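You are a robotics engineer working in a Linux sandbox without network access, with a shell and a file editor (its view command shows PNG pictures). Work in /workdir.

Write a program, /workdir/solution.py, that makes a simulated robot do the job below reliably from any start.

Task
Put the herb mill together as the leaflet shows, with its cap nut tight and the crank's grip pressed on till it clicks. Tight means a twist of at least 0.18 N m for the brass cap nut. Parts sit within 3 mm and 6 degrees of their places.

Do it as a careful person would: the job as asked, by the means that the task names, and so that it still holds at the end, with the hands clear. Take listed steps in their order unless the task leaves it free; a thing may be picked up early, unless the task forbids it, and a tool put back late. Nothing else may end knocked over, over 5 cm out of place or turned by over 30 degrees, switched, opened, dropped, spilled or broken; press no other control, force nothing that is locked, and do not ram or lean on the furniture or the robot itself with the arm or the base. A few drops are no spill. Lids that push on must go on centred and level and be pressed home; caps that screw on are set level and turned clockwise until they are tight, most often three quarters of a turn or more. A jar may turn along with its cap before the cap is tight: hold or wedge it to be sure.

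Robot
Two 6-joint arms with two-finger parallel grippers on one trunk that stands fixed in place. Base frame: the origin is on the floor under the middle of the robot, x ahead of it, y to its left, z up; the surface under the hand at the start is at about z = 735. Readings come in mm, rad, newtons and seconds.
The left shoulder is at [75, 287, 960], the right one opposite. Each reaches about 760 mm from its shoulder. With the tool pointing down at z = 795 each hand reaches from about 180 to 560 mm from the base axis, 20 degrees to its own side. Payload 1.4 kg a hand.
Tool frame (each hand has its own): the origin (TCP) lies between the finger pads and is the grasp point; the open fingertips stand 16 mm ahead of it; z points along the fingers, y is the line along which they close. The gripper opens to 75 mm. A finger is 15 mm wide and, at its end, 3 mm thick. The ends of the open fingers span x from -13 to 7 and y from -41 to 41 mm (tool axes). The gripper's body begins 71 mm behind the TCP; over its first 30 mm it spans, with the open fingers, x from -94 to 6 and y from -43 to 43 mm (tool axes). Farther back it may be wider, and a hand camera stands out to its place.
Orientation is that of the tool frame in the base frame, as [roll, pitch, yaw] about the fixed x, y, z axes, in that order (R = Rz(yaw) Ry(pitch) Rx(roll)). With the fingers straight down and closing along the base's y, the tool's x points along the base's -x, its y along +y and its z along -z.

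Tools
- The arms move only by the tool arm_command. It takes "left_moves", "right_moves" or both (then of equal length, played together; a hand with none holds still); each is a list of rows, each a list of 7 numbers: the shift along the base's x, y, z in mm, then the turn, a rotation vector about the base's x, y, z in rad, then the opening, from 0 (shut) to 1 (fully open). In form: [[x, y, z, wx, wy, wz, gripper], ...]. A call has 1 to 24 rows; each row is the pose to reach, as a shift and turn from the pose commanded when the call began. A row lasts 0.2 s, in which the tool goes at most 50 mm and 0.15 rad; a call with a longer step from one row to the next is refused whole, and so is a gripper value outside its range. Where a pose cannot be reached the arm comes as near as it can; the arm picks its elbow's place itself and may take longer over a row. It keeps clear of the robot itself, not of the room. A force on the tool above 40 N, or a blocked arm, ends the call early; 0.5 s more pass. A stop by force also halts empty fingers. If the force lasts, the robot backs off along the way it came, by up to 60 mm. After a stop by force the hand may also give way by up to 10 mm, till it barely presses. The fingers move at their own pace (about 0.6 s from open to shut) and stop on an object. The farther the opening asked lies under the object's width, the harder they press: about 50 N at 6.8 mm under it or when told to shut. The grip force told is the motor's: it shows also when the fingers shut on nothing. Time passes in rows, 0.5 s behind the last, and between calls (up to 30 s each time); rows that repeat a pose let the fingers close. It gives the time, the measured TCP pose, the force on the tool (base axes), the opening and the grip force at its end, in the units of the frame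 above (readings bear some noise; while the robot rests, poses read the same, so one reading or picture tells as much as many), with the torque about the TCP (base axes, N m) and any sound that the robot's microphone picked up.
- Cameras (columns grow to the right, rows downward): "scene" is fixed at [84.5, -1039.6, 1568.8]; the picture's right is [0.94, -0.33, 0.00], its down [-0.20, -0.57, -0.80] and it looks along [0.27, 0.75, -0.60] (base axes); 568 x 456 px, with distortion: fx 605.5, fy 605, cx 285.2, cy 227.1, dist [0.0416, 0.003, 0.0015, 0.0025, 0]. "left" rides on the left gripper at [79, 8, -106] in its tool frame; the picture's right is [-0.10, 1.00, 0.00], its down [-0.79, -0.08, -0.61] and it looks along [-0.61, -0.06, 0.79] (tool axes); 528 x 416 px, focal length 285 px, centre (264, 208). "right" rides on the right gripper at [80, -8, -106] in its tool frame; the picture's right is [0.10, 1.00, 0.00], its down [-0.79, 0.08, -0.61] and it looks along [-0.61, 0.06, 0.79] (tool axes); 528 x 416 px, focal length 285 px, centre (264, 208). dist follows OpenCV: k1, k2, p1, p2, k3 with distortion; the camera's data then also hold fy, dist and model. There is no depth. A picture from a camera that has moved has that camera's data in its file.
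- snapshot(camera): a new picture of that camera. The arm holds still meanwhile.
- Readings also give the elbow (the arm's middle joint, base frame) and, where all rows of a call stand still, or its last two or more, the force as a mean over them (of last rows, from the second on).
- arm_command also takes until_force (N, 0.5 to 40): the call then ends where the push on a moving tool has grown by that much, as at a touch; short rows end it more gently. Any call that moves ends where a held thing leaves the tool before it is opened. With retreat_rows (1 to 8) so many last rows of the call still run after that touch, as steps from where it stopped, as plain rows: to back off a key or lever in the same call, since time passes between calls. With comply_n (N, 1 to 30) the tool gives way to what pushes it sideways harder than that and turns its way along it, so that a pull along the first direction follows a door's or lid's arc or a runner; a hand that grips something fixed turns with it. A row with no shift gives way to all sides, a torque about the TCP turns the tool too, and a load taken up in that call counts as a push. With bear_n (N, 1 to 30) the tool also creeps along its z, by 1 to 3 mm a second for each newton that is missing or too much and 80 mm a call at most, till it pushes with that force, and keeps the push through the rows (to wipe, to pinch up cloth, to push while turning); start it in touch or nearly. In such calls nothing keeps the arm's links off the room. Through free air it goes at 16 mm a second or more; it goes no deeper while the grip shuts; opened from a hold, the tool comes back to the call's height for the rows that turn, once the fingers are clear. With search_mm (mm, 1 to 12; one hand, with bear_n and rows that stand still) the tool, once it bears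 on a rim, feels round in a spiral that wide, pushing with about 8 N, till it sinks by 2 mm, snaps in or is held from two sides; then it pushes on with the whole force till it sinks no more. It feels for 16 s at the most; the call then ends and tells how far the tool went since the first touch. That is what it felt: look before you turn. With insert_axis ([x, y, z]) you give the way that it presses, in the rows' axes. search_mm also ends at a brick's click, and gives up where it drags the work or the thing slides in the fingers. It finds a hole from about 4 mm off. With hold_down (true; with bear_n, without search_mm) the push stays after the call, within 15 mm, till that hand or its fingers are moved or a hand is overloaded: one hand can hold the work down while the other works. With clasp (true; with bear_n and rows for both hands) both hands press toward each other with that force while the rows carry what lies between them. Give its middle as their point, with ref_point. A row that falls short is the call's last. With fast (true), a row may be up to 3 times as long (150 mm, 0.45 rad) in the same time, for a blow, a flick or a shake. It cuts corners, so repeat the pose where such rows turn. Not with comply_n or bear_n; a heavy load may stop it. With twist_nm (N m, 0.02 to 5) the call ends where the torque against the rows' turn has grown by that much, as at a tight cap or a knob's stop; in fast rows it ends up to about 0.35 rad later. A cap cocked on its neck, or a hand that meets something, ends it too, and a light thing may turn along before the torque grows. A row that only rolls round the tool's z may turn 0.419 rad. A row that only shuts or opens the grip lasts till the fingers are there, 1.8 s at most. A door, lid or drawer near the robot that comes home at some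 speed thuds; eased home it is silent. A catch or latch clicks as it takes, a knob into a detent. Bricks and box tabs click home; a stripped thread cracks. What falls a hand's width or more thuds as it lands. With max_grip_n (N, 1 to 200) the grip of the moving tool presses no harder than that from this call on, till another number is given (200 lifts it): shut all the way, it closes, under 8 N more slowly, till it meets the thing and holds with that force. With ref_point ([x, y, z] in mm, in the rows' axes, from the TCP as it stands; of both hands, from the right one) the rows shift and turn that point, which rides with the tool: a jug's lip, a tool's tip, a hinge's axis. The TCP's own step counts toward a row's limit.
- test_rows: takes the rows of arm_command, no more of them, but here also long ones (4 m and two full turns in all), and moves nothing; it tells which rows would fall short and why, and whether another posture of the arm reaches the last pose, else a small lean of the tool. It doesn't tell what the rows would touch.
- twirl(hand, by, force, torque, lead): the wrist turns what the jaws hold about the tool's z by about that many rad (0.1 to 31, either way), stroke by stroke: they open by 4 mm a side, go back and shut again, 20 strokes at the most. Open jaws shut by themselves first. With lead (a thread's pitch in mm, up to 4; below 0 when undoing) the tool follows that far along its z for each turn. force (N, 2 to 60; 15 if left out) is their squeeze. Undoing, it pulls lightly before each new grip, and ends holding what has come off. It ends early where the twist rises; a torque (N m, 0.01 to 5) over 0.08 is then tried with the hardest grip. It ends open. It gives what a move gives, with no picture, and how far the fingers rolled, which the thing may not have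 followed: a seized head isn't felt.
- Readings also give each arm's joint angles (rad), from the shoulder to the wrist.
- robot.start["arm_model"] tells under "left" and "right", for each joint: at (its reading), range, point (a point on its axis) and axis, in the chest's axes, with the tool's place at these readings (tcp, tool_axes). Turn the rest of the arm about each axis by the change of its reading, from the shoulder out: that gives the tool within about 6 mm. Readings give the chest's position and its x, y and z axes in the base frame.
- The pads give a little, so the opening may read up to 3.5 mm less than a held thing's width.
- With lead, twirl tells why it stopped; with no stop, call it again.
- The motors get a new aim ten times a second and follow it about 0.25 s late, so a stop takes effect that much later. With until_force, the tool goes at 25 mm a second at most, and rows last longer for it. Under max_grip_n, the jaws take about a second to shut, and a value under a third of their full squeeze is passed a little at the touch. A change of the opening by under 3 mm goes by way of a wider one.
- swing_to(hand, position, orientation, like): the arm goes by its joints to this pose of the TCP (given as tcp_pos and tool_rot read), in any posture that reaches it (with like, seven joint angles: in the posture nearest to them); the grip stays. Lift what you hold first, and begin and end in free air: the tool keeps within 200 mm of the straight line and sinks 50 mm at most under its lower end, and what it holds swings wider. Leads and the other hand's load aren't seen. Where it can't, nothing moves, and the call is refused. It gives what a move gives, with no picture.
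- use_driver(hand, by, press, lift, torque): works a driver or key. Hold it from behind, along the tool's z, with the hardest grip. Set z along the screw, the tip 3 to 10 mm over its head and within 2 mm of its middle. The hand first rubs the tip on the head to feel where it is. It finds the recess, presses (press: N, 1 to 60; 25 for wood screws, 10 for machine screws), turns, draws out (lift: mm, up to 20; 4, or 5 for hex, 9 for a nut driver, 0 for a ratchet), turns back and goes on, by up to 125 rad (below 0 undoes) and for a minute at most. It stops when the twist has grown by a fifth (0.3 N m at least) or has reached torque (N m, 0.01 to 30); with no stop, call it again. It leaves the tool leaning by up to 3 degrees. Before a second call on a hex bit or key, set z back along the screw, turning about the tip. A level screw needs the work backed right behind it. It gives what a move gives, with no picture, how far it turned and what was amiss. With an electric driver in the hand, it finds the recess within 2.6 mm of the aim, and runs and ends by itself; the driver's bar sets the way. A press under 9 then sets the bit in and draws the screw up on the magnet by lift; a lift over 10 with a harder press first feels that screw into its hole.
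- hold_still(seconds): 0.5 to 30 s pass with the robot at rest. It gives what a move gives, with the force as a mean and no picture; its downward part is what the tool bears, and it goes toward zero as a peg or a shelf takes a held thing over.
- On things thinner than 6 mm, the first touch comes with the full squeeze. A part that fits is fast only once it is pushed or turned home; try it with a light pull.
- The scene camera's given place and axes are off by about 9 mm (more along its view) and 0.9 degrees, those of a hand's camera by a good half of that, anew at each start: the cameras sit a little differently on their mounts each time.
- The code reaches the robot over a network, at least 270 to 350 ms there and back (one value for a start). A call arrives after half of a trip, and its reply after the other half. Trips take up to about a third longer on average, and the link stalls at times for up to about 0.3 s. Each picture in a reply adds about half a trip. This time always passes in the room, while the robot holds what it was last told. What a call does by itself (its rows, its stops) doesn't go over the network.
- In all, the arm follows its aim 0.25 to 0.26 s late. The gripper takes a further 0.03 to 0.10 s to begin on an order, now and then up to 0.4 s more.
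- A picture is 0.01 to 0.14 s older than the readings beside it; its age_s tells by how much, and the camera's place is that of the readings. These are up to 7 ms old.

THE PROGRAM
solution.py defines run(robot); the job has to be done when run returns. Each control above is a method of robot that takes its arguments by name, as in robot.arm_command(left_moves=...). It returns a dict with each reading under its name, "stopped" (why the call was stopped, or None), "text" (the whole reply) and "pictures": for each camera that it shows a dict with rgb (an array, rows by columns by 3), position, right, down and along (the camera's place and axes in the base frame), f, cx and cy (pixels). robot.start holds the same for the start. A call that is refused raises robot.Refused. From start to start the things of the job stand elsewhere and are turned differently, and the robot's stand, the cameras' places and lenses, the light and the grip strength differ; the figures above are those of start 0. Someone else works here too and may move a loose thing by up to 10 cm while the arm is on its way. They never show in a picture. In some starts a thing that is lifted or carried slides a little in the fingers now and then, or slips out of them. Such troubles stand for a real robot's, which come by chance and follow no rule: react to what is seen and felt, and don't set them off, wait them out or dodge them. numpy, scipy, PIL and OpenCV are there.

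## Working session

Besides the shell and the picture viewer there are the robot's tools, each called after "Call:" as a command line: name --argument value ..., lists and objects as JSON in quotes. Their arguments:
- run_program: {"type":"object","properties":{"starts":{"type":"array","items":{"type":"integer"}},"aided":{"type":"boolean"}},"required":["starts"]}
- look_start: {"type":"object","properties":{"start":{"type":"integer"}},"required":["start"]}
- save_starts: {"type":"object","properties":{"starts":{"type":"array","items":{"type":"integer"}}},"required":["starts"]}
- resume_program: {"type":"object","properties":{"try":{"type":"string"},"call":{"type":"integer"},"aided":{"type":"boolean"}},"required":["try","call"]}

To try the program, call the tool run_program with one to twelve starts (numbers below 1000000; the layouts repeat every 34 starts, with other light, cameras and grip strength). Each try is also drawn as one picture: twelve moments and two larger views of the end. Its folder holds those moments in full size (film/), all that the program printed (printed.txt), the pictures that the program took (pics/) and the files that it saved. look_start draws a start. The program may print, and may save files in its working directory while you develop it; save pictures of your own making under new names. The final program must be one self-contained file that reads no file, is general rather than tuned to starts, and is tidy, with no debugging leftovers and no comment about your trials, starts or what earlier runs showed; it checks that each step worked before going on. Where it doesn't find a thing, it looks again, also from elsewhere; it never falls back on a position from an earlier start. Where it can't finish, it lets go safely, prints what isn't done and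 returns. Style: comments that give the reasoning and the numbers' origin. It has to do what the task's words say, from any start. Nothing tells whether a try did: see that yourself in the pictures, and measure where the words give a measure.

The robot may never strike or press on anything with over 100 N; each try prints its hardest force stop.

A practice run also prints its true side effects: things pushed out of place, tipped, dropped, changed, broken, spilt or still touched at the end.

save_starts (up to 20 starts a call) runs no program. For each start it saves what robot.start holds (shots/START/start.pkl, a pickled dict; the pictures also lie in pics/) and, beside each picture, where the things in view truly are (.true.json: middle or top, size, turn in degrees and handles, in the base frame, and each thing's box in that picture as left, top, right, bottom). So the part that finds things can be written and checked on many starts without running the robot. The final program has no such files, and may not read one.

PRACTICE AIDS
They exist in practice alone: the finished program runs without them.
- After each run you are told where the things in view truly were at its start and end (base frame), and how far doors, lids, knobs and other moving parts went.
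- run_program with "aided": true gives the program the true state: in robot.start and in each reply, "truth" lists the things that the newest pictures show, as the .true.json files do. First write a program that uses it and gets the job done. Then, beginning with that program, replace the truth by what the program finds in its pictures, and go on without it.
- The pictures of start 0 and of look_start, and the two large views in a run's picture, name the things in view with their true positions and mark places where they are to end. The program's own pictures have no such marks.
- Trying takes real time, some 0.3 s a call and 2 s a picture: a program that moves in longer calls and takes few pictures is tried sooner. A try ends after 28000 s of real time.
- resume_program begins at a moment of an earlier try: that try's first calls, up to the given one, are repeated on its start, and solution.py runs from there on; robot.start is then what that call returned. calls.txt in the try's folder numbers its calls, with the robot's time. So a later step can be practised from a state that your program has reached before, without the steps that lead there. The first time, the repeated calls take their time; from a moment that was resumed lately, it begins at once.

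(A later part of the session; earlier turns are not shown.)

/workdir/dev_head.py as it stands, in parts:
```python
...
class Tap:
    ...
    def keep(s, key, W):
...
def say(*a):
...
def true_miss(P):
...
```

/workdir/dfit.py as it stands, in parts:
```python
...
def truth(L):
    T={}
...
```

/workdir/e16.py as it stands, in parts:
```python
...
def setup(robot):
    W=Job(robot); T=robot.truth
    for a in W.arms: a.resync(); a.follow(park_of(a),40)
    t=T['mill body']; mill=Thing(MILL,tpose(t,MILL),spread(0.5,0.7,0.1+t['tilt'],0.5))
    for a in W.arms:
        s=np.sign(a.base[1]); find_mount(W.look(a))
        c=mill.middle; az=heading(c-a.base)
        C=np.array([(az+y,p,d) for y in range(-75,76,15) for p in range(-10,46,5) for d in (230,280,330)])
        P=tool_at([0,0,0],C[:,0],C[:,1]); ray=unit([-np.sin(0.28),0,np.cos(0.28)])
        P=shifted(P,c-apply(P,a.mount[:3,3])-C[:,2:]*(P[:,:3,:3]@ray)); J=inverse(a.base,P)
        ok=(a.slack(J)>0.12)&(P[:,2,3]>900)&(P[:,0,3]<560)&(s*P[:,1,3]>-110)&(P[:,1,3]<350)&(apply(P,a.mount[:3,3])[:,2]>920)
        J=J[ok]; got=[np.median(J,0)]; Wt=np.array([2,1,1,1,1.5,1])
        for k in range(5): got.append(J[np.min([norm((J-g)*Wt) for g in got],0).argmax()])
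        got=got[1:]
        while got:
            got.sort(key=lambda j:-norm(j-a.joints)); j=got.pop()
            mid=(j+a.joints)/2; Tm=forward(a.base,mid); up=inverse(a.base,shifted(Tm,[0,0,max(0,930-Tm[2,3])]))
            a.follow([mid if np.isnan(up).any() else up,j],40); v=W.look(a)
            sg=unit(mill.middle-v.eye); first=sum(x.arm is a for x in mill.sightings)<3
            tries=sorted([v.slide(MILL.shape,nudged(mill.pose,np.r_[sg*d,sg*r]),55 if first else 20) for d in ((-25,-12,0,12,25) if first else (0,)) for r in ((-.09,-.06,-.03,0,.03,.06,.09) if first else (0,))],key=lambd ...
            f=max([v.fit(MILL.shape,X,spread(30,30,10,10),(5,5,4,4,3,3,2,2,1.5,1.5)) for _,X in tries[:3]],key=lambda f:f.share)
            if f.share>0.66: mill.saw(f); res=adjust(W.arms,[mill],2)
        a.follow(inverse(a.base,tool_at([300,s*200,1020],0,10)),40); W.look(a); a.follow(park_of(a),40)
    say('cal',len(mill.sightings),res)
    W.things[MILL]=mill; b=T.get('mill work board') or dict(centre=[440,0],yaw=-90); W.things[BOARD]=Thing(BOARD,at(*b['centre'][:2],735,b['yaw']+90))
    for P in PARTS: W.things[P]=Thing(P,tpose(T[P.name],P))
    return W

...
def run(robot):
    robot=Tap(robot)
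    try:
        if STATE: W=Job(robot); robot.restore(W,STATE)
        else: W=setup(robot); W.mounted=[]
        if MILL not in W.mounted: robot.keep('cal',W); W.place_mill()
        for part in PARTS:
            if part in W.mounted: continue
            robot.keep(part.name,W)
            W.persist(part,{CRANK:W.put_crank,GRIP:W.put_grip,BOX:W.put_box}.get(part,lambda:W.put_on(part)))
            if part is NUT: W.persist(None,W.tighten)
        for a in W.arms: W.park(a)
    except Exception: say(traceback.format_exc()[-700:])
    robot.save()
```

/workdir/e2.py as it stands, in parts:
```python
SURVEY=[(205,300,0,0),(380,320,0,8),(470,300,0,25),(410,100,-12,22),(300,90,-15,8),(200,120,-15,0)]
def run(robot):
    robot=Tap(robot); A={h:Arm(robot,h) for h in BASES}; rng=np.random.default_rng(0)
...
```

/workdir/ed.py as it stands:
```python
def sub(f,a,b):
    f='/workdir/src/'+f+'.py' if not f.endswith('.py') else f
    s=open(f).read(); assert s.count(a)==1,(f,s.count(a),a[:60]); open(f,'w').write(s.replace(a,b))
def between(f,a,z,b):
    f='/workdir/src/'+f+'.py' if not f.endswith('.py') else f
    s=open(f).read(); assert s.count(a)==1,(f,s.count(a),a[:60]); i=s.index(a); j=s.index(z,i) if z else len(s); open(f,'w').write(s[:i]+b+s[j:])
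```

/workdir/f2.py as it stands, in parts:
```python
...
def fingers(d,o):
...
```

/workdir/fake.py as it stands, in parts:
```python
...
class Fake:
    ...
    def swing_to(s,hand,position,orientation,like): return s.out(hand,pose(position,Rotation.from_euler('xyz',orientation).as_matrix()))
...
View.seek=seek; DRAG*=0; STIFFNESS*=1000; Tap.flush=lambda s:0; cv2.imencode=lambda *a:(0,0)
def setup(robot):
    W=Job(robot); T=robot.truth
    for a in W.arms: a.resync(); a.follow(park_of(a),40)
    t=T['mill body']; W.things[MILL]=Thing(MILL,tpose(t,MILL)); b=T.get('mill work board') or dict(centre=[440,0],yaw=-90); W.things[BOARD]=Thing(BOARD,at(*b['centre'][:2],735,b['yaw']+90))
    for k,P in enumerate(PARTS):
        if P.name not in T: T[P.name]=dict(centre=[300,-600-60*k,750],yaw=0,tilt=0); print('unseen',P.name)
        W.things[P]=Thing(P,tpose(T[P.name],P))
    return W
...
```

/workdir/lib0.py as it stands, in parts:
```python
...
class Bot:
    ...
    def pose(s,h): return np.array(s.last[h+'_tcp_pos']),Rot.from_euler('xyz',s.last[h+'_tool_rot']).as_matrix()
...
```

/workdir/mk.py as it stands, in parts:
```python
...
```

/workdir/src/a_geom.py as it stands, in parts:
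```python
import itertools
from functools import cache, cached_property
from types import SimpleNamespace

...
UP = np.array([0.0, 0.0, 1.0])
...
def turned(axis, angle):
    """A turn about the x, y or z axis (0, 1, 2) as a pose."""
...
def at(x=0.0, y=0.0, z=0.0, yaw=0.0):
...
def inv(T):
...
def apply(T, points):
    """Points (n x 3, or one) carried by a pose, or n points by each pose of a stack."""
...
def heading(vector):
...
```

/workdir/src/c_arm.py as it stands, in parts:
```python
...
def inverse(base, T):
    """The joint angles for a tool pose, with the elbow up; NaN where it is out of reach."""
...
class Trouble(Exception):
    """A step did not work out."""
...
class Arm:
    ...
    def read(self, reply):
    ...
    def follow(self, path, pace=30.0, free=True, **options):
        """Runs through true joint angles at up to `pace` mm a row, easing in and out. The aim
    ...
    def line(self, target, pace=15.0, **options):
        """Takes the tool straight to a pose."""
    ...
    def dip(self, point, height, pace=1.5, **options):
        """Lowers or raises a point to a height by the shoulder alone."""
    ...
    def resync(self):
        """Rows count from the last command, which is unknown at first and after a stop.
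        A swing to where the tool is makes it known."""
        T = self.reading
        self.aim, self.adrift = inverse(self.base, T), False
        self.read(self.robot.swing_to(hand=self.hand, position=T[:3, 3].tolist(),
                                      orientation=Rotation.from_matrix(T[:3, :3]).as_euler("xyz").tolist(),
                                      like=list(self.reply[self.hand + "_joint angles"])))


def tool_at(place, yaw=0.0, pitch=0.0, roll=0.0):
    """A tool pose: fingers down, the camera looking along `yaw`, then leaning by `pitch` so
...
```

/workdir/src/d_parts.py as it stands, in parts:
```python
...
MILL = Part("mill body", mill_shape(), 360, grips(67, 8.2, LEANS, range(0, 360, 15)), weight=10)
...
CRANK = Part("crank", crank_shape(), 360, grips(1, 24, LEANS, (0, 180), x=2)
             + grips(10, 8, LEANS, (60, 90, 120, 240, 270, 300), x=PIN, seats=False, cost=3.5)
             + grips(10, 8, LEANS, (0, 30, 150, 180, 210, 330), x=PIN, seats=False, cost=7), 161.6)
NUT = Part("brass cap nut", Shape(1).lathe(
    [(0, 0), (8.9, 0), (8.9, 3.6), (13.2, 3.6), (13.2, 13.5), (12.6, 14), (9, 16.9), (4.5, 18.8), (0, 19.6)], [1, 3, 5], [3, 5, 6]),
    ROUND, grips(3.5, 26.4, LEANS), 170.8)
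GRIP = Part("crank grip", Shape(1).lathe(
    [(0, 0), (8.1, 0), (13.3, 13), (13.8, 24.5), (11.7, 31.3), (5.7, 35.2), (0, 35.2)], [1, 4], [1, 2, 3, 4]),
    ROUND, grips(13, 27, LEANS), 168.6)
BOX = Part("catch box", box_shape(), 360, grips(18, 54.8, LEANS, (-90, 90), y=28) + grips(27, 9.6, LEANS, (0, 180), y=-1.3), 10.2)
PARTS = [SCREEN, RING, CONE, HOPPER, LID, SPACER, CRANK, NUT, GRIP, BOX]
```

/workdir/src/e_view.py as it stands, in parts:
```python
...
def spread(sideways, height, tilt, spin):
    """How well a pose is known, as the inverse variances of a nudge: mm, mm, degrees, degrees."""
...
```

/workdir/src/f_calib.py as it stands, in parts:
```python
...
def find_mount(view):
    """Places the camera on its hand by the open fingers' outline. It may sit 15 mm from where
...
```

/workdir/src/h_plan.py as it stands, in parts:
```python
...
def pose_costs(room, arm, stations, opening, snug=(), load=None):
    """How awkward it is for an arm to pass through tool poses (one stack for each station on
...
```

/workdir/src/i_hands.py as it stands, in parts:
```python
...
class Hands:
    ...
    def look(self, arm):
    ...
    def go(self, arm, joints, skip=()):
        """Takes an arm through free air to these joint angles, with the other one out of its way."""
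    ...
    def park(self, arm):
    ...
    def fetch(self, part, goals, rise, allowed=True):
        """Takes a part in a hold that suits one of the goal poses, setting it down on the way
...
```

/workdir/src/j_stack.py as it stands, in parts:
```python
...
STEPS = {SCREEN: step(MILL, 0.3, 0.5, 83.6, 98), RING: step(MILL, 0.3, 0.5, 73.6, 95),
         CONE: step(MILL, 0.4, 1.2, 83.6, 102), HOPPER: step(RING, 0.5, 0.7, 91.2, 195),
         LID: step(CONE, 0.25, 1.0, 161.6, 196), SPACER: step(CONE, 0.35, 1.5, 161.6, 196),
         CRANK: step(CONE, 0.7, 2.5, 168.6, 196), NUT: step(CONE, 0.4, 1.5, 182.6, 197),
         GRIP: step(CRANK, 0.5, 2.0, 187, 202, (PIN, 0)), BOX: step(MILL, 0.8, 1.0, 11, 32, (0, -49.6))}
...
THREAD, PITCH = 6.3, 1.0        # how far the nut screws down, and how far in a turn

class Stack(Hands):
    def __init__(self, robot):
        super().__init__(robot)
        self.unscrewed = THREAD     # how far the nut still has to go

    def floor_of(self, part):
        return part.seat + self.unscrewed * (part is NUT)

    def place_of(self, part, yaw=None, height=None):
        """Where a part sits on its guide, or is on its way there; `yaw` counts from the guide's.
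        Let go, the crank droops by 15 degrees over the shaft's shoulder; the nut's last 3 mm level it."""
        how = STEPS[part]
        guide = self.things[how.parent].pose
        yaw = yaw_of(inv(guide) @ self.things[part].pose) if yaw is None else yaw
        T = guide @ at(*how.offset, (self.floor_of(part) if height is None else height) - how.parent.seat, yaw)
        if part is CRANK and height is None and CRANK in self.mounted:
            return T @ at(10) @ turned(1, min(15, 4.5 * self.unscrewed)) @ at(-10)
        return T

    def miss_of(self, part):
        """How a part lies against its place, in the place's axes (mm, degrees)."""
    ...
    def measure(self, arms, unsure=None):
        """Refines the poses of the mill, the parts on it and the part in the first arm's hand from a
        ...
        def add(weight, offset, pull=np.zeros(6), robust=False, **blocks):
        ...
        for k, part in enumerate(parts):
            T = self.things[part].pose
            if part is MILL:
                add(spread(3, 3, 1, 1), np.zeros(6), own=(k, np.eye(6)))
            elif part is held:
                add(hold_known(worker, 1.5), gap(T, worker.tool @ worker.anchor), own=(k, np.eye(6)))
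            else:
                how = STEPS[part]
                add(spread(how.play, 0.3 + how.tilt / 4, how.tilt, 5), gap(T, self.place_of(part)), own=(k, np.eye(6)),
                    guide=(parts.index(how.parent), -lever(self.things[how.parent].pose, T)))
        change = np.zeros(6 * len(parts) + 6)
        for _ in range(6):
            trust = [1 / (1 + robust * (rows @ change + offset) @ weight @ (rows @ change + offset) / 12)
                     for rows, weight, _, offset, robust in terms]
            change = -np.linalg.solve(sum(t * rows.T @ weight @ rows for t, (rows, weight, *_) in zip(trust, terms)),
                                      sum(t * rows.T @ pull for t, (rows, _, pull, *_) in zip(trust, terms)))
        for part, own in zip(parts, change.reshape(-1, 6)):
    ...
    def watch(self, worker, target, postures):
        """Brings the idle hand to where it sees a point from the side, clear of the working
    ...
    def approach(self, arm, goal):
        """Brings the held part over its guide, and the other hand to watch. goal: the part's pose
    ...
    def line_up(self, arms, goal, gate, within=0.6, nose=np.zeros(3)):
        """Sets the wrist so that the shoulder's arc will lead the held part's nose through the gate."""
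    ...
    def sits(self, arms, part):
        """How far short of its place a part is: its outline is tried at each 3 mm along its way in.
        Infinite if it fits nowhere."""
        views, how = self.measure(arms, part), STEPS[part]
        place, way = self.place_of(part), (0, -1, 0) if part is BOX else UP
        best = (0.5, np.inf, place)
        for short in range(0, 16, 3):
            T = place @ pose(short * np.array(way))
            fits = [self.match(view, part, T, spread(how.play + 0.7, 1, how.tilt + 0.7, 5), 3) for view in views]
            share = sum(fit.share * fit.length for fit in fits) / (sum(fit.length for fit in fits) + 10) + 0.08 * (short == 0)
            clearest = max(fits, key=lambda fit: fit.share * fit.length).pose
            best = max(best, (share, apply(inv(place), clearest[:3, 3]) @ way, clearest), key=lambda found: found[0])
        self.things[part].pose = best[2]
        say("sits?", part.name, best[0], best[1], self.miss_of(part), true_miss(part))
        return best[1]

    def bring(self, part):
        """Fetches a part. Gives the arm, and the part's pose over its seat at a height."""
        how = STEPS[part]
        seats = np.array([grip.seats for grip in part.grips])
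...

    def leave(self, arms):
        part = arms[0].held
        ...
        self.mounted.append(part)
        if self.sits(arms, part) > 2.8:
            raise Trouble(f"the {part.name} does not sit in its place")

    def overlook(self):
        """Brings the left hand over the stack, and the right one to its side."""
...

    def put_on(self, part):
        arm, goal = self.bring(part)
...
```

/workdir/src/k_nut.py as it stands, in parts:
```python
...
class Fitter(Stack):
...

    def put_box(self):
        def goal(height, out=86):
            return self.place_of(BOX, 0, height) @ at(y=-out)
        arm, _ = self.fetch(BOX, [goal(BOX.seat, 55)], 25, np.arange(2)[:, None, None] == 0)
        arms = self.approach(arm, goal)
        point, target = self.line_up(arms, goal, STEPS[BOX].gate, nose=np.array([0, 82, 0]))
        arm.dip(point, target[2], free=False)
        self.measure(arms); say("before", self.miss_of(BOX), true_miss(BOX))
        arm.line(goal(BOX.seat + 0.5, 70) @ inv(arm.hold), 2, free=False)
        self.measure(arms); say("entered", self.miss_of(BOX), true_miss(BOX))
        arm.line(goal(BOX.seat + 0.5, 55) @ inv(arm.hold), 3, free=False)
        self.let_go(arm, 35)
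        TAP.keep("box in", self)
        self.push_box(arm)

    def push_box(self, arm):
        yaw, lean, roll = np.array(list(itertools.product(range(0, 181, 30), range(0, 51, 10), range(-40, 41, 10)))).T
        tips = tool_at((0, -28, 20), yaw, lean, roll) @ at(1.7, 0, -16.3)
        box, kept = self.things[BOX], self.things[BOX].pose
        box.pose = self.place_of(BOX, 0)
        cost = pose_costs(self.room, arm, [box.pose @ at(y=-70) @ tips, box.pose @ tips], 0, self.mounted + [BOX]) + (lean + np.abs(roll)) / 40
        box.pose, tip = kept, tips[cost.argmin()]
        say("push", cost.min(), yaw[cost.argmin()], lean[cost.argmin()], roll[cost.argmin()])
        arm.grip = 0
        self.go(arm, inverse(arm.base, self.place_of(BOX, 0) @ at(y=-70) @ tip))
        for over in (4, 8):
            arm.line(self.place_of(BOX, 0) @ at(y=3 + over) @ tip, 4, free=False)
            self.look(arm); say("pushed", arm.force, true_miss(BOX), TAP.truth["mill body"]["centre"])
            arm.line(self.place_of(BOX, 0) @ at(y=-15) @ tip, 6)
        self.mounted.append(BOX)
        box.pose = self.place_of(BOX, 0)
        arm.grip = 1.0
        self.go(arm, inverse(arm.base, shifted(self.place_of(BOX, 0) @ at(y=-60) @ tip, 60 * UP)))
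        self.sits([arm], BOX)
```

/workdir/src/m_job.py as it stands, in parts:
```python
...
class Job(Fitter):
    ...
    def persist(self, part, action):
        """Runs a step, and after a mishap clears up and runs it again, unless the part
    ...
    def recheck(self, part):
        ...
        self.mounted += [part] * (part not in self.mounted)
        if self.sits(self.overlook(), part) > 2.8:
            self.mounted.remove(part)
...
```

```bash
cd /workdir; export OPENBLAS_NUM_THREADS=1; cat > /tmp/p.py <<'EOF'
from ed import *
sub('c_arm','''        self.aim, self.adrift = inverse(self.base, T), False
        self.read(self.robot.swing_to(hand=self.hand, position=T[:3, 3].tolist(),
                                      orientation=Rotation.from_matrix(T[:3, :3]).as_euler("xyz").tolist(),
                                      like=list(self.reply[self.hand + "_joint angles"])))
''','''        self.aim = inverse(self.base, T)
        with suppress(self.robot.Refused):      # too near the other arm: it is tried again before the next long move
            self.read(self.robot.swing_to(hand=self.hand, position=T[:3, 3].tolist(),
                                          orientation=Rotation.from_matrix(T[:3, :3]).as_euler("xyz").tolist(),
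                                          like=list(self.reply[self.hand + "_joint angles"])))
            self.adrift = False
''')
sub('a_geom','import itertools\n','import itertools\nfrom contextlib import suppress\n')
sub('j_stack','''        self.unscrewed = THREAD     # how far the nut still has to go
''','''        self.unscrewed, self.drawn = THREAD, BOX_OUT        # how far the nut and the box still have to go
''')
sub('j_stack','''

class Stack(Hands):''','''BOX_OUT = 55.0      # with the box this far out, the fingers that hold its sides are still clear of the mill


class Stack(Hands):''')
sub('j_stack','''at(10) @ turned(1, min(15, 4.5 * self.unscrewed)) @ at(-10)
        return T
''','''at(10) @ turned(1, min(15, 4.5 * self.unscrewed)) @ at(-10)
        return T @ at(y=-self.drawn * (part is BOX))
''')
sub('j_stack','''                add(spread(how.play, 0.3 + how.tilt / 4, how.tilt, 5), gap''','''                play = 4 if part is BOX and self.drawn else how.play
                add(spread(play, 0.3 + how.tilt / 4, how.tilt, 5), gap''')
sub('j_stack','''        for short in range(0, 16, 3):''','''        for short in range(-6 if part is BOX and self.drawn else 0, 16, 3):''')
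sub('j_stack','''        if self.sits(arms, part) > 2.8:
            raise''','''        if not self.is_in(arms, part):
            raise''')
sub('j_stack','''    def bring(self, part):''','''    def is_in(self, arms, part):
        """Is a part where it should be when let go? The box need only have entered its opening."""
        return self.sits(arms, part) < (15 if part is BOX else 2.8)

    def bring(self, part):''')
sub('m_job','''        if self.sits(self.overlook(), part) > 2.8:''','''        if not self.is_in(self.overlook(part), part):''')
between('j_stack','    def overlook(self):','    def put_on','''    def overlook(self, part):
        """Brings the left hand over a part of the stack, and the right one to its side."""
        arm, place = self.arms[0], self.things[MILL].pose[:3, 3]
        top = max(apply(self.things[each].pose, each.shape.cloud)[:, 2].max() for each in self.mounted)
        self.park(self.arms[1])
        arm.grip = 1.0
        if part is BOX:
            tool = self.things[MILL].pose @ tool_at((0, -150, 110), 90, 15)
        else:
            tool = tool_at((*place[:2], max(top + 40, 915)), heading(place - arm.base), 10)
        self.go(arm, inverse(arm.base, tool))
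        return self.watch(arm, self.place_of(part)[:3, 3], [arm.joints])

''')
between('k_nut','    def put_box(self):',None,'''    def put_box(self):
        """Sets the box's far end on the mill's base and slides it into the opening."""
        def goal(height, out=31):
            return self.place_of(BOX, 0, height) @ at(y=-out)
        self.drawn = BOX_OUT
        arm, _ = self.fetch(BOX, [goal(BOX.seat, 0)], 25, np.arange(2)[:, None, None] == 0)
        arms = self.approach(arm, goal)
        point, target = self.line_up(arms, goal, STEPS[BOX].gate, nose=np.array([0, 82, 0]))
        arm.dip(point, target[2], free=False)
        for out in (16, 0):
            self.measure(arms); say("box at", self.miss_of(BOX), self.shares, true_miss(BOX))
            arm.line(goal(BOX.seat + 0.5, out) @ inv(arm.hold), 2.5, free=False)
        self.leave(arms)

    def push_box(self):
        """Pushes the box home by its knob, with the shut fingers."""
        arm, box = self.arms[0], self.things[BOX]
        yaw, lean, roll = np.array(list(itertools.product(range(0, 181, 30), range(0, 51, 10), range(-40, 41, 10)))).T
        tips = tool_at((0, -28, 20), yaw, lean, roll) @ at(1.7, 0, -16.3)
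        out = self.drawn + 20
        box.pose = home = self.place_of(BOX, 0) @ at(y=self.drawn)
        cost = pose_costs(self.room, arm, [home @ at(y=-out) @ tips, home @ at(y=-8) @ tips], 0, self.mounted)
        best = (cost + (lean + np.abs(roll) + np.abs(yaw - 90) / 3) / 40).argmin()
        box.pose = self.place_of(BOX, 0)
        say("push", cost[best], yaw[best], lean[best], roll[best])
        if np.isinf(cost[best]):
            raise Trouble("the hand can't reach the box's knob")
        arm.grip = 0.0
        self.go(arm, inverse(arm.base, home @ at(y=-out) @ tips[best]))
        # Aimed 10 mm too far, the soft arm pushes with about 5 N, which the mill's weight holds.
        arm.line(home @ at(y=10) @ tips[best], 4, free=False)
        say("pushed", arm.force, apply(inv(home) @ arm.tool, (-1.7, 0, 16.3)))
        arm.line(home @ at(y=-20) @ tips[best], 8)
        self.drawn, box.pose = 0.0, home
        short = self.sits(self.overlook(BOX), BOX)
        say("mill", TAP.truth and TAP.truth["mill body"]["centre"])
        if short > 1.5:
            self.drawn = min(short, BOX_OUT)
            raise Trouble("the catch box is not all the way in")


''')
sub('e16.py','''        s=np.sign(a.base[1]); find_mount(W.look(a))
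''','''        s=np.sign(a.base[1]); find_mount(W.look(a))
        for x,y,yaw,pitch in SURVEY: a.follow(inverse(a.base,tool_at([x,s*y,1030],s*yaw,pitch)),45); W.look(a); robot.log[-1][1]['tag']='survey'
''')
sub('e16.py','def setup(robot):','SURVEY=[(205,300,0,0),(380,320,0,8),(470,300,0,25),(410,100,-12,22),(300,90,-15,8),(200,120,-15,0)]\ndef setup(robot):')
sub('e16.py',"a.follow([mid if np.isnan(up).any() else up,j],40); v=W.look(a)","a.follow([mid if np.isnan(up).any() else up,j],40); v=W.look(a); robot.log[-1][1]['tag']='cal'")
between('e16.py','        for part in PARTS:\n            if part in W.mounted','    except Exception','''        try:
            for part in PARTS[:-1]:
                if part in W.mounted: continue
                robot.keep(part.name,W)
                W.persist(part,{CRANK:W.put_crank,GRIP:W.put_grip}.get(part,lambda:W.put_on(part)))
                if part is NUT: W.persist(None,W.tighten)
        except Exception: say('Error GAVE UP',traceback.format_exc()[-500:])
        robot.keep('box',W); W.persist(BOX,W.put_box); W.persist(None,W.push_box)
        for a in W.arms: W.park(a)
''')
EOF
python3 /tmp/p.py 2>&1 || PYTHONPATH=. python3 /tmp/p.py; python3 mk.py e16.py; (python3 fake.py 21 > /tmp/f21.txt &) ; python3 fake.py 5; sleep 5; cat /tmp/f21.txt
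```

```text
## 5 calls 727 robot s 1172 cpu 38
[4] station [410. 140. 744.] ['brass screen']
[4] == brass screen left lean 0 final True 0.00 [403.5 -44.  744. ]
[23] == mill body right lean 30 final False 10.00 [424.8 116.  744. ]
[43] == mill body left lean 0 final True 0.00 [410. 140. 744.]
[66] == brass screen left lean 10 final True 1.00 [410.  140.  801.8]
[96] == ring burr left lean 0 final True 0.00 [410.  140.  804.8]
[128] == cone burr left lean 0 final True 0.00 [410.  140.  815.6]
[158] == red hopper left lean 30 final True 3.00 [410.  140.  822.2]
[191] == hopper lid right lean 40 final True 4.00 [410.  140.  866.5]
[225] == white spacer left lean 0 final True 0.88 [410.  140.  891.6]
[265] == crank right lean 0 final False 17.11 [417.7 -47.4 744. ]
[284] == crank left lean 10 final True 5.30 [410.  140.  905.6]
[316] == brass cap nut right lean 40 final True 5.31 [410.  140.  921.1]
[355] holder off by [ 0.  0. -0.  0.  0.  0.] 140
[628] == crank grip right lean 30 final True 3.99 [359.8  89.8 912.5]
[663] == catch box right lean 0 final False 13.30 [320.  -59.3 744. ]
[682] == catch box left lean 40 final True 6.30 [336.7 214.6 755.2]
[715] push 0.00 150 0 -20
```

```bash
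cd /workdir; export OPENBLAS_NUM_THREADS=1; cat /tmp/f21.txt | tail -4; ls /tmp/ed.py; ls shots | wc -l; nohup python3 -u fake.py $(seq 0 33) > /tmp/fall.txt 2>&1 &
```

```text
[637] == crank grip right lean -10 final True 3.16 [363.6  39.3 912.6]
[678] == catch box right lean 0 final False 16.38 [ 313.8 -101.3  744. ]
[699] == catch box left lean -10 final True 7.24 [308.7 153.7 755.2]
[738] push 0.50 30 50 -10
40
ls: cannot access '/tmp/ed.py': No such file or directory
```

Call:
run_program --starts '[21,5,7,11,12,13,15,16,17,19,20,22]' --aided true

```text
start 21: the program ran to its end; ended at 2622 s after 1087 calls; force stops 0; side effects: none; picture: runs/040_start21/film.png
truly, at the start (base frame, mm): mill body middle [414.0, -121.0, 786.0], turned -5.0 degrees; brass screen middle [285.0, 280.0, 751.0], turned -94.0 degrees; ring burr middle [279.0, 59.0, 759.0], turned 160.0 degrees; cone burr middle [251.0, -42.0, 799.0], turned -48.0 degrees; red hopper middle [475.0, 62.0, 769.0], turned -25.0 degrees; hopper lid middle [424.0, -266.0, 756.0], turned -90.0 degrees; white spacer middle [472.0, 202.0, 751.0], turned 47.0 degrees; crank middle [306.0, -362.0, 757.0], turned -11.0 degrees; catch box middle [248.0, -247.0, 763.0], turned -162.0 degrees; brass cap nut middle [327.0, -464.0, 754.0], turned -45.0 degrees; crank grip middle [535.0, -299.0, 753.0], turned 156.0 degrees; mill work board middle [349.0, -96.0, 745.0], turned -90.0 degrees
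truly, at the end (base frame, mm): mill body middle [403.0, 106.0, 786.0], turned -120.0 degrees; ring burr middle [403.0, 106.0, 820.0], turned 60.0 degrees; cone burr middle [554.0, 53.0, 774.0], turned -45.0 degrees; red hopper middle [545.0, 88.0, 788.0], turned -160.0 degrees; hopper lid middle [555.0, 51.0, 773.0], turned -178.0 degrees; white spacer middle [563.0, 30.0, 760.0], turned 119.0 degrees; crank middle [540.0, 0.0, 754.0], turned -156.0 degrees; catch box middle [384.0, 117.0, 773.0], turned -120.0 degrees; brass cap nut middle [571.0, 9.0, 749.0], turned 151.0 degrees; crank grip middle [512.0, -25.0, 752.0], turned 24.0 degrees; mill work board middle [351.0, -95.0, 745.0], turned -90.0 degrees
truly, parts that move: door lever turns from 0 (shut) to 40 (open) degrees: -0 at the start, -0 to -0 on the way, -0 at the end

start 5: the program ran to its end; ended at 2725 s after 1161 calls; force stops 0; side effects: none; picture: runs/040_start5/film.png
truly, at the start (base frame, mm): mill body middle [545.0, -46.0, 785.0], turned 7.0 degrees; brass screen middle [376.0, 97.0, 751.0], turned 8.0 degrees; ring burr middle [321.0, 245.0, 759.0], turned 132.0 degrees; cone burr middle [482.0, 322.0, 799.0], turned -16.0 degrees; red hopper middle [582.0, 214.0, 766.0], turned 115.0 degrees; hopper lid middle [486.0, -204.0, 756.0], turned -90.0 degrees; white spacer middle [310.0, 33.0, 751.0], turned 113.0 degrees; crank middle [337.0, -309.0, 762.0], turned -46.0 degrees; catch box middle [281.0, -91.0, 763.0], turned -71.0 degrees; brass cap nut middle [586.0, -321.0, 745.0], turned 149.0 degrees; crank grip middle [464.0, -374.0, 762.0], turned 105.0 degrees; mill work board middle [411.0, -34.0, 745.0], turned -90.0 degrees
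truly, at the end (base frame, mm): mill body middle [406.0, 139.0, 786.0], turned -134.0 degrees; ring burr middle [406.0, 139.0, 820.0], turned -132.0 degrees; red hopper middle [405.0, 138.0, 848.0], turned 48.0 degrees; hopper lid middle [405.0, 137.0, 879.0], turned -110.0 degrees; crank middle [376.0, 118.0, 919.0], turned -145.0 degrees; catch box middle [332.0, 224.0, 768.0], turned -148.0 degrees; brass cap nut middle [403.0, 136.0, 925.0], turned 80.0 degrees; crank grip middle [347.0, 97.0, 931.0], turned -63.0 degrees; mill work board middle [412.0, -34.0, 745.0], turned -90.0 degrees

start 7: the program ran to its end; ended at 2363 s after 985 calls; force stops 0; side effects: none; picture: runs/040_start7/film.png
truly, at the start (base frame, mm): mill body middle [470.0, -112.0, 786.0], turned -151.0 degrees; brass screen middle [430.0, 285.0, 751.0], turned -169.0 degrees; ring burr middle [253.0, 243.0, 759.0], turned -24.0 degrees; cone burr middle [511.0, 163.0, 799.0], turned 139.0 degrees; red hopper middle [387.0, 82.0, 769.0], turned -92.0 degrees; hopper lid middle [394.0, -279.0, 756.0], turned -77.0 degrees; white spacer middle [345.0, 2.0, 751.0], turned -89.0 degrees; crank middle [282.0, -456.0, 757.0], turned -51.0 degrees; catch box middle [222.0, -209.0, 763.0], turned -166.0 degrees; brass cap nut middle [397.0, -447.0, 754.0], turned -153.0 degrees; crank grip middle [276.0, -360.0, 762.0], turned 98.0 degrees; mill work board middle [362.0, -93.0, 745.0], turned -90.0 degrees; mill leaflet middle [734.0, -96.0, 868.0], turned -106.0 degrees
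truly, at the end (base frame, mm): mill body middle [390.0, 122.0, 786.0], turned -118.0 degrees; ring burr middle [390.0, 121.0, 820.0], turned 63.0 degrees; cone burr middle [391.0, 121.0, 872.0], turned 153.0 degrees; red hopper middle [391.0, 121.0, 848.0], turned 65.0 degrees; hopper lid middle [391.0, 120.0, 879.0], turned 74.0 degrees; white spacer middle [392.0, 120.0, 899.0], turned -172.0 degrees; crank middle [278.0, -78.0, 749.0], turned 38.0 degrees; catch box middle [370.0, 132.0, 773.0], turned -118.0 degrees; brass cap nut middle [397.0, -447.0, 754.0], turned -153.0 degrees; crank grip middle [276.0, -360.0, 762.0], turned 98.0 degrees; mill work board middle [363.0, -93.0, 745.0], turned -90.0 degrees

start 11: the program ran to its end; ended at 1897 s after 803 calls; force stops 0; side effects: none; picture: runs/040_start11/film.png
truly, at the start (base frame, mm): mill body middle [387.0, -167.0, 786.0], turned -90.0 degrees; brass screen middle [292.0, -32.0, 751.0], turned -135.0 degrees; ring burr middle [378.0, 103.0, 759.0], turned 64.0 degrees; cone burr middle [547.0, -58.0, 790.0], turned -7.0 degrees; red hopper middle [525.0, 81.0, 767.0], turned -74.0 degrees; hopper lid middle [454.0, -426.0, 756.0], turned -69.0 degrees; white spacer middle [507.0, -177.0, 751.0], turned 41.0 degrees; crank middle [277.0, -483.0, 757.0], turned -174.0 degrees; catch box middle [227.0, -226.0, 763.0], turned 16.0 degrees; brass cap nut middle [351.0, -438.0, 754.0], turned 2.0 degrees; crank grip middle [547.0, -231.0, 753.0], turned 101.0 degrees; mill work board middle [361.0, -134.0, 745.0], turned -90.0 degrees
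truly, at the end (base frame, mm): mill body middle [452.0, 160.0, 786.0], turned -153.0 degrees; ring burr middle [452.0, 160.0, 820.0], turned 27.0 degrees; red hopper middle [453.0, 160.0, 848.0], turned -63.0 degrees; hopper lid middle [452.0, 159.0, 879.0], turned 26.0 degrees; crank middle [420.0, 144.0, 914.0], turned -155.0 degrees; catch box middle [397.0, 228.0, 772.0], turned -119.0 degrees; crank grip middle [547.0, -231.0, 753.0], turned 101.0 degrees; mill work board middle [368.0, -162.0, 745.0], turned -91.0 degrees
truly, parts that move: door lever turns from 0 (shut) to 40 (open) degrees: -0 at the start, -0 to -0 on the way, -0 at the end

start 12: the program ran to its end; ended at 2620 s after 1134 calls; force stops 0; side effects: none; picture: runs/040_start12/film.png
truly, at the start (base frame, mm): mill body middle [489.0, 81.0, 786.0], turned 22.0 degrees; brass screen middle [296.0, 401.0, 751.0], turned 46.0 degrees; ring burr middle [451.0, 432.0, 759.0], turned 9.0 degrees; cone burr middle [531.0, 328.0, 799.0], turned -153.0 degrees; red hopper middle [477.0, 239.0, 769.0], turned -88.0 degrees; hopper lid middle [572.0, -91.0, 756.0], turned 71.0 degrees; white spacer middle [289.0, 209.0, 751.0], turned -115.0 degrees; crank middle [341.0, -215.0, 764.0], turned 75.0 degrees; catch box middle [411.0, -93.0, 763.0], turned -113.0 degrees; brass cap nut middle [328.0, 65.0, 754.0], turned -117.0 degrees; crank grip middle [565.0, -293.0, 762.0], turned 14.0 degrees; mill work board middle [422.0, 57.0, 745.0], turned -88.0 degrees
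truly, at the end (base frame, mm): mill body middle [429.0, 140.0, 786.0], turned -133.0 degrees; ring burr middle [429.0, 139.0, 820.0], turned -135.0 degrees; red hopper middle [428.0, 138.0, 848.0], turned -64.0 degrees; hopper lid middle [428.0, 138.0, 879.0], turned 53.0 degrees; crank middle [406.0, 112.0, 919.0], turned -130.0 degrees; catch box middle [353.0, 190.0, 772.0], turned -109.0 degrees; brass cap nut middle [427.0, 137.0, 925.0], turned -148.0 degrees; crank grip middle [383.0, 85.0, 930.0], turned 5.0 degrees

start 13: the program ran to its end; ended at 201 s after 103 calls; force stops 0; side effects: mill body is still touched; picture: runs/040_start13/film.png
truly, at the start (base frame, mm): mill body middle [628.0, -119.0, 784.0], turned 28.0 degrees; brass screen middle [464.0, 238.0, 751.0], turned -175.0 degrees; ring burr middle [457.0, 354.0, 759.0], turned 70.0 degrees; cone burr middle [363.0, 344.0, 799.0], turned 106.0 degrees; red hopper middle [619.0, 297.0, 768.0], turned -103.0 degrees; hopper lid middle [362.0, -43.0, 756.0], turned 25.0 degrees; white spacer middle [314.0, 79.0, 751.0], turned 141.0 degrees; crank middle [570.0, -287.0, 757.0], turned -103.0 degrees; catch box middle [378.0, -194.0, 763.0], turned -100.0 degrees; brass cap nut middle [464.0, -67.0, 754.0], turned -70.0 degrees; crank grip middle [650.0, -308.0, 753.0], turned -139.0 degrees; mill work board middle [461.0, -34.0, 745.0], turned -90.0 degrees
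truly, at the end (base frame, mm): mill body middle [409.0, 123.0, 786.0], turned 22.0 degrees; brass screen middle [566.0, 103.0, 751.0], turned -89.0 degrees; ring burr middle [456.0, 354.0, 759.0], turned 70.0 degrees; cone burr middle [362.0, 344.0, 799.0], turned 106.0 degrees; red hopper middle [619.0, 297.0, 768.0], turned -103.0 degrees; hopper lid middle [361.0, -43.0, 756.0], turned 25.0 degrees; white spacer middle [313.0, 79.0, 751.0], turned 141.0 degrees; crank middle [569.0, -287.0, 757.0], turned -103.0 degrees; catch box middle [377.0, -194.0, 763.0], turned -100.0 degrees; brass cap nut middle [463.0, -67.0, 754.0], turned -70.0 degrees; crank grip middle [650.0, -308.0, 753.0], turned -139.0 degrees; mill work board middle [460.0, -34.0, 745.0], turned -90.0 degrees; door lever middle [39.0, 622.0, 1021.0], turned to -0.0 degrees (shut 0.0, open 40.0)
truly, parts that move: door lever turns from 0 (shut) to 40 (open) degrees: -0 at the start, -0 to -0 on the way, -0 at the end

start 15: the program ran to its end; ended at 721 s after 313 calls; force stops 0; side effects: none; picture: runs/040_start15/film.png
truly, at the start (base frame, mm): mill body middle [514.0, -18.0, 786.0], turned -90.0 degrees; brass screen middle [660.0, 64.0, 742.0], turned -8.0 degrees; ring burr middle [317.0, 253.0, 759.0], turned 126.0 degrees; cone burr middle [559.0, 325.0, 799.0], turned 159.0 degrees; red hopper middle [352.0, 92.0, 769.0], turned -21.0 degrees; hopper lid middle [530.0, -188.0, 756.0], turned -90.0 degrees; white spacer middle [449.0, 183.0, 751.0], turned -141.0 degrees; crank middle [344.0, -365.0, 757.0], turned 154.0 degrees; catch box middle [448.0, -340.0, 763.0], turned 0.0 degrees; brass cap nut middle [590.0, -294.0, 754.0], turned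 14.0 degrees; crank grip middle [621.0, -251.0, 753.0], turned 50.0 degrees; mill work board middle [454.0, -18.0, 745.0], turned -90.0 degrees
truly, at the end (base frame, mm): mill body middle [445.0, 101.0, 786.0], turned -140.0 degrees; brass screen middle [732.0, 109.0, 742.0], turned -8.0 degrees; ring burr middle [334.0, 250.0, 759.0], turned 117.0 degrees; cone burr middle [582.0, 305.0, 799.0], turned 158.0 degrees; red hopper middle [385.0, -63.0, 769.0], turned 76.0 degrees; hopper lid middle [544.0, -207.0, 756.0], turned -91.0 degrees; white spacer middle [378.0, 291.0, 751.0], turned 29.0 degrees; crank middle [355.0, -381.0, 757.0], turned 153.0 degrees; catch box middle [428.0, 225.0, 780.0], turned 130.0 degrees; brass cap nut middle [602.0, -315.0, 754.0], turned 13.0 degrees; crank grip middle [630.0, -255.0, 753.0], turned 58.0 degrees; door lever middle [39.0, 622.0, 1021.0], turned to -0.0 degrees (shut 0.0, open 40.0)
truly, parts that move: door lever turns from 0 (shut) to 40 (open) degrees: -0 at the start, -0 to -0 on the way, -0 at the end

start 16: the program ran to its end; ended at 2740 s after 1077 calls; force stops 0; side effects: none; picture: runs/040_start16/film.png
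truly, at the start (base frame, mm): mill body middle [404.0, -72.0, 786.0], turned 19.0 degrees; brass screen middle [341.0, -252.0, 751.0], turned 179.0 degrees; ring burr middle [593.0, 265.0, 759.0], turned 46.0 degrees; cone burr middle [391.0, 290.0, 799.0], turned -66.0 degrees; red hopper middle [610.0, 91.0, 769.0], turned 150.0 degrees; hopper lid middle [503.0, -268.0, 756.0], turned -171.0 degrees; white spacer middle [606.0, -78.0, 751.0], turned 47.0 degrees; crank middle [410.0, -420.0, 757.0], turned -118.0 degrees; catch box middle [319.0, -353.0, 763.0], turned -8.0 degrees; brass cap nut middle [524.0, -99.0, 754.0], turned -24.0 degrees; crank grip middle [531.0, -420.0, 762.0], turned 34.0 degrees; door lever middle [39.0, 572.0, 1021.0], turned to -0.0 degrees (shut 0.0, open 40.0)
truly, at the end (base frame, mm): mill body middle [412.0, 133.0, 786.0], turned -137.0 degrees; ring burr middle [412.0, 133.0, 820.0], turned 44.0 degrees; red hopper middle [412.0, 132.0, 848.0], turned 119.0 degrees; hopper lid middle [411.0, 132.0, 879.0], turned -88.0 degrees; crank middle [384.0, 111.0, 919.0], turned -143.0 degrees; catch box middle [321.0, 232.0, 762.0], turned -150.0 degrees; brass cap nut middle [410.0, 131.0, 925.0], turned -72.0 degrees; crank grip middle [531.0, -420.0, 762.0], turned 34.0 degrees; door lever middle [39.0, 572.0, 1021.0], turned to -0.0 degrees (shut 0.0, open 40.0)
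truly, parts that move: door lever turns from 0 (shut) to 40 (open) degrees: -0 at the start, -0 to -0 on the way, -0 at the end

start 17: the program ran to its end; ended at 2651 s after 1128 calls; force stops 0; side effects: mill drawer is still touched; picture: runs/040_start17/film.png
truly, at the start (base frame, mm): mill body middle [558.0, 142.0, 786.0], turned -103.0 degrees; brass screen middle [455.0, 490.0, 751.0], turned -174.0 degrees; ring burr middle [389.0, 252.0, 759.0], turned -98.0 degrees; cone burr middle [478.0, 318.0, 799.0], turned -159.0 degrees; red hopper middle [353.0, 88.0, 769.0], turned -97.0 degrees; hopper lid middle [623.0, -38.0, 755.0], turned -125.0 degrees; white spacer middle [586.0, 261.0, 751.0], turned -125.0 degrees; crank middle [422.0, -46.0, 757.0], turned -159.0 degrees; catch box middle [502.0, -216.0, 763.0], turned -69.0 degrees; brass cap nut middle [659.0, -207.0, 745.0], turned 169.0 degrees; crank grip middle [325.0, -209.0, 762.0], turned 132.0 degrees; mill work board middle [461.0, 116.0, 745.0], turned -90.0 degrees
truly, at the end (base frame, mm): mill body middle [405.0, 153.0, 786.0], turned -135.0 degrees; ring burr middle [405.0, 153.0, 820.0], turned -134.0 degrees; red hopper middle [405.0, 152.0, 848.0], turned 159.0 degrees; hopper lid middle [405.0, 151.0, 879.0], turned -113.0 degrees; white spacer middle [404.0, 151.0, 899.0], turned -150.0 degrees; crank middle [379.0, 128.0, 919.0], turned -138.0 degrees; catch box middle [313.0, 250.0, 919.0], turned 164.0 degrees; brass cap nut middle [403.0, 150.0, 925.0], turned 54.0 degrees; crank grip middle [353.0, 104.0, 930.0], turned 116.0 degrees; mill work board middle [463.0, 115.0, 745.0], turned -90.0 degrees

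start 19: the program ran to its end; ended at 2277 s after 973 calls; force stops 0; side effects: none; picture: runs/040_start19/film.png
truly, at the start (base frame, mm): mill body middle [509.0, 52.0, 786.0], turned 74.0 degrees; brass screen middle [279.0, -105.0, 751.0], turned -124.0 degrees; ring burr middle [389.0, 219.0, 759.0], turned -117.0 degrees; cone burr middle [545.0, 187.0, 799.0], turned 140.0 degrees; red hopper middle [278.0, 371.0, 769.0], turned 92.0 degrees; hopper lid middle [518.0, -184.0, 756.0], turned 83.0 degrees; white spacer middle [472.0, 247.0, 751.0], turned 100.0 degrees; crank middle [341.0, -264.0, 765.0], turned 149.0 degrees; catch box middle [274.0, 60.0, 763.0], turned -159.0 degrees; brass cap nut middle [549.0, -295.0, 754.0], turned 102.0 degrees; crank grip middle [369.0, -75.0, 762.0], turned 62.0 degrees; mill work board middle [405.0, 34.0, 745.0], turned -90.0 degrees
truly, at the end (base frame, mm): mill body middle [399.0, 136.0, 786.0], turned -134.0 degrees; ring burr middle [399.0, 137.0, 820.0], turned -135.0 degrees; red hopper middle [400.0, 137.0, 848.0], turned 105.0 degrees; hopper lid middle [399.0, 136.0, 879.0], turned -9.0 degrees; white spacer middle [399.0, 136.0, 899.0], turned -127.0 degrees; crank middle [375.0, 110.0, 914.0], turned -133.0 degrees; catch box middle [327.0, 181.0, 773.0], turned -97.0 degrees; brass cap nut middle [398.0, 135.0, 928.0], turned 166.0 degrees; crank grip middle [377.0, -89.0, 762.0], turned 62.0 degrees; mill work board middle [413.0, 20.0, 745.0], turned -90.0 degrees
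truly, parts that move: door lever turns from 0 (shut) to 40 (open) degrees: -0 at the start, -0 to -0 on the way, -0 at the end

start 20: the program ran to its end; ended at 344 s after 153 calls; force stops 0; side effects: mill body is still touched; picture: runs/040_start20/film.png
truly, at the start (base frame, mm): mill body middle [632.0, -22.0, 783.0], turned -67.0 degrees; brass screen middle [661.0, 143.0, 742.0], turned -85.0 degrees; ring burr middle [412.0, 162.0, 759.0], turned 85.0 degrees; cone burr middle [480.0, 204.0, 799.0], turned 59.0 degrees; red hopper middle [601.0, 337.0, 769.0], turned -30.0 degrees; hopper lid middle [695.0, -312.0, 748.0], turned -21.0 degrees; white spacer middle [351.0, 26.0, 751.0], turned 124.0 degrees; crank middle [358.0, -161.0, 757.0], turned -159.0 degrees; catch box middle [397.0, -63.0, 763.0], turned 3.0 degrees; brass cap nut middle [502.0, 23.0, 754.0], turned 105.0 degrees; crank grip middle [327.0, -298.0, 762.0], turned -165.0 degrees; mill work board middle [456.0, 6.0, 745.0], turned -90.0 degrees
truly, at the end (base frame, mm): mill body middle [412.0, 124.0, 786.0], turned -22.0 degrees; brass screen middle [661.0, 143.0, 742.0], turned -85.0 degrees; ring burr middle [358.0, 308.0, 759.0], turned 1.0 degrees; cone burr middle [510.0, -223.0, 799.0], turned 134.0 degrees; red hopper middle [597.0, 338.0, 769.0], turned -30.0 degrees; hopper lid middle [695.0, -312.0, 748.0], turned -21.0 degrees; white spacer middle [349.0, 26.0, 751.0], turned 125.0 degrees; crank middle [356.0, -161.0, 757.0], turned -159.0 degrees; catch box middle [395.0, -62.0, 763.0], turned 3.0 degrees; brass cap nut middle [434.0, 17.0, 754.0], turned -148.0 degrees; crank grip middle [326.0, -298.0, 762.0], turned -165.0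 degrees; mill work board middle [453.0, 7.0, 745.0], turned -90.0 degrees; door lever middle [39.0, 672.0, 1021.0], turned to -0.0 degrees (shut 0.0, open 40.0); mill leaflet middle [862.0, 86.0, 868.0], turned -92.0 degrees
truly, parts that move: door lever turns from 0 (shut) to 40 (open) degrees: -0 at the start, -0 to -0 on the way, -0 at the end

start 22: the program ran to its end; ended at 1990 s after 786 calls; force stops 1, the hardest at 40 N; side effects: none; picture: runs/040_start22/film.png
truly, at the start (base frame, mm): mill body middle [445.0, 41.0, 786.0], turned 89.0 degrees; brass screen middle [422.0, 388.0, 751.0], turned -54.0 degrees; ring burr middle [330.0, 195.0, 759.0], turned -168.0 degrees; cone burr middle [226.0, 212.0, 799.0], turned 73.0 degrees; red hopper middle [500.0, 257.0, 769.0], turned -12.0 degrees; hopper lid middle [454.0, -150.0, 756.0], turned 11.0 degrees; white spacer middle [376.0, 297.0, 751.0], turned -150.0 degrees; crank middle [294.0, -242.0, 763.0], turned 34.0 degrees; catch box middle [245.0, -22.0, 763.0], turned 81.0 degrees; brass cap nut middle [560.0, -245.0, 745.0], turned -154.0 degrees; crank grip middle [468.0, -299.0, 762.0], turned -2.0 degrees; mill work board middle [361.0, 16.0, 745.0], turned -90.0 degrees
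truly, at the end (base frame, mm): mill body middle [442.0, 32.0, 786.0], turned -138.0 degrees; brass screen middle [443.0, 31.0, 809.0], turned -123.0 degrees; ring burr middle [442.0, 31.0, 820.0], turned -137.0 degrees; cone burr middle [486.0, 195.0, 779.0], turned -111.0 degrees; red hopper middle [474.0, 113.0, 789.0], turned 10.0 degrees; hopper lid middle [489.0, 176.0, 787.0], turned -6.0 degrees; white spacer middle [481.0, 223.0, 768.0], turned -164.0 degrees; crank middle [512.0, 242.0, 756.0], turned -3.0 degrees; catch box middle [306.0, 222.0, 763.0], turned -172.0 degrees; brass cap nut middle [477.0, 249.0, 758.0], turned -130.0 degrees; crank grip middle [489.0, -417.0, 762.0], turned -4.0 degrees; mill leaflet middle [765.0, 100.0, 868.0], turned -85.0 degrees; mill work board middle [394.0, -98.0, 745.0], turned -92.0 degrees
truly, parts that move: door lever turns from 0 (shut) to 40 (open) degrees: -0 at the start, -0 to -0 on the way, -0 at the end
```

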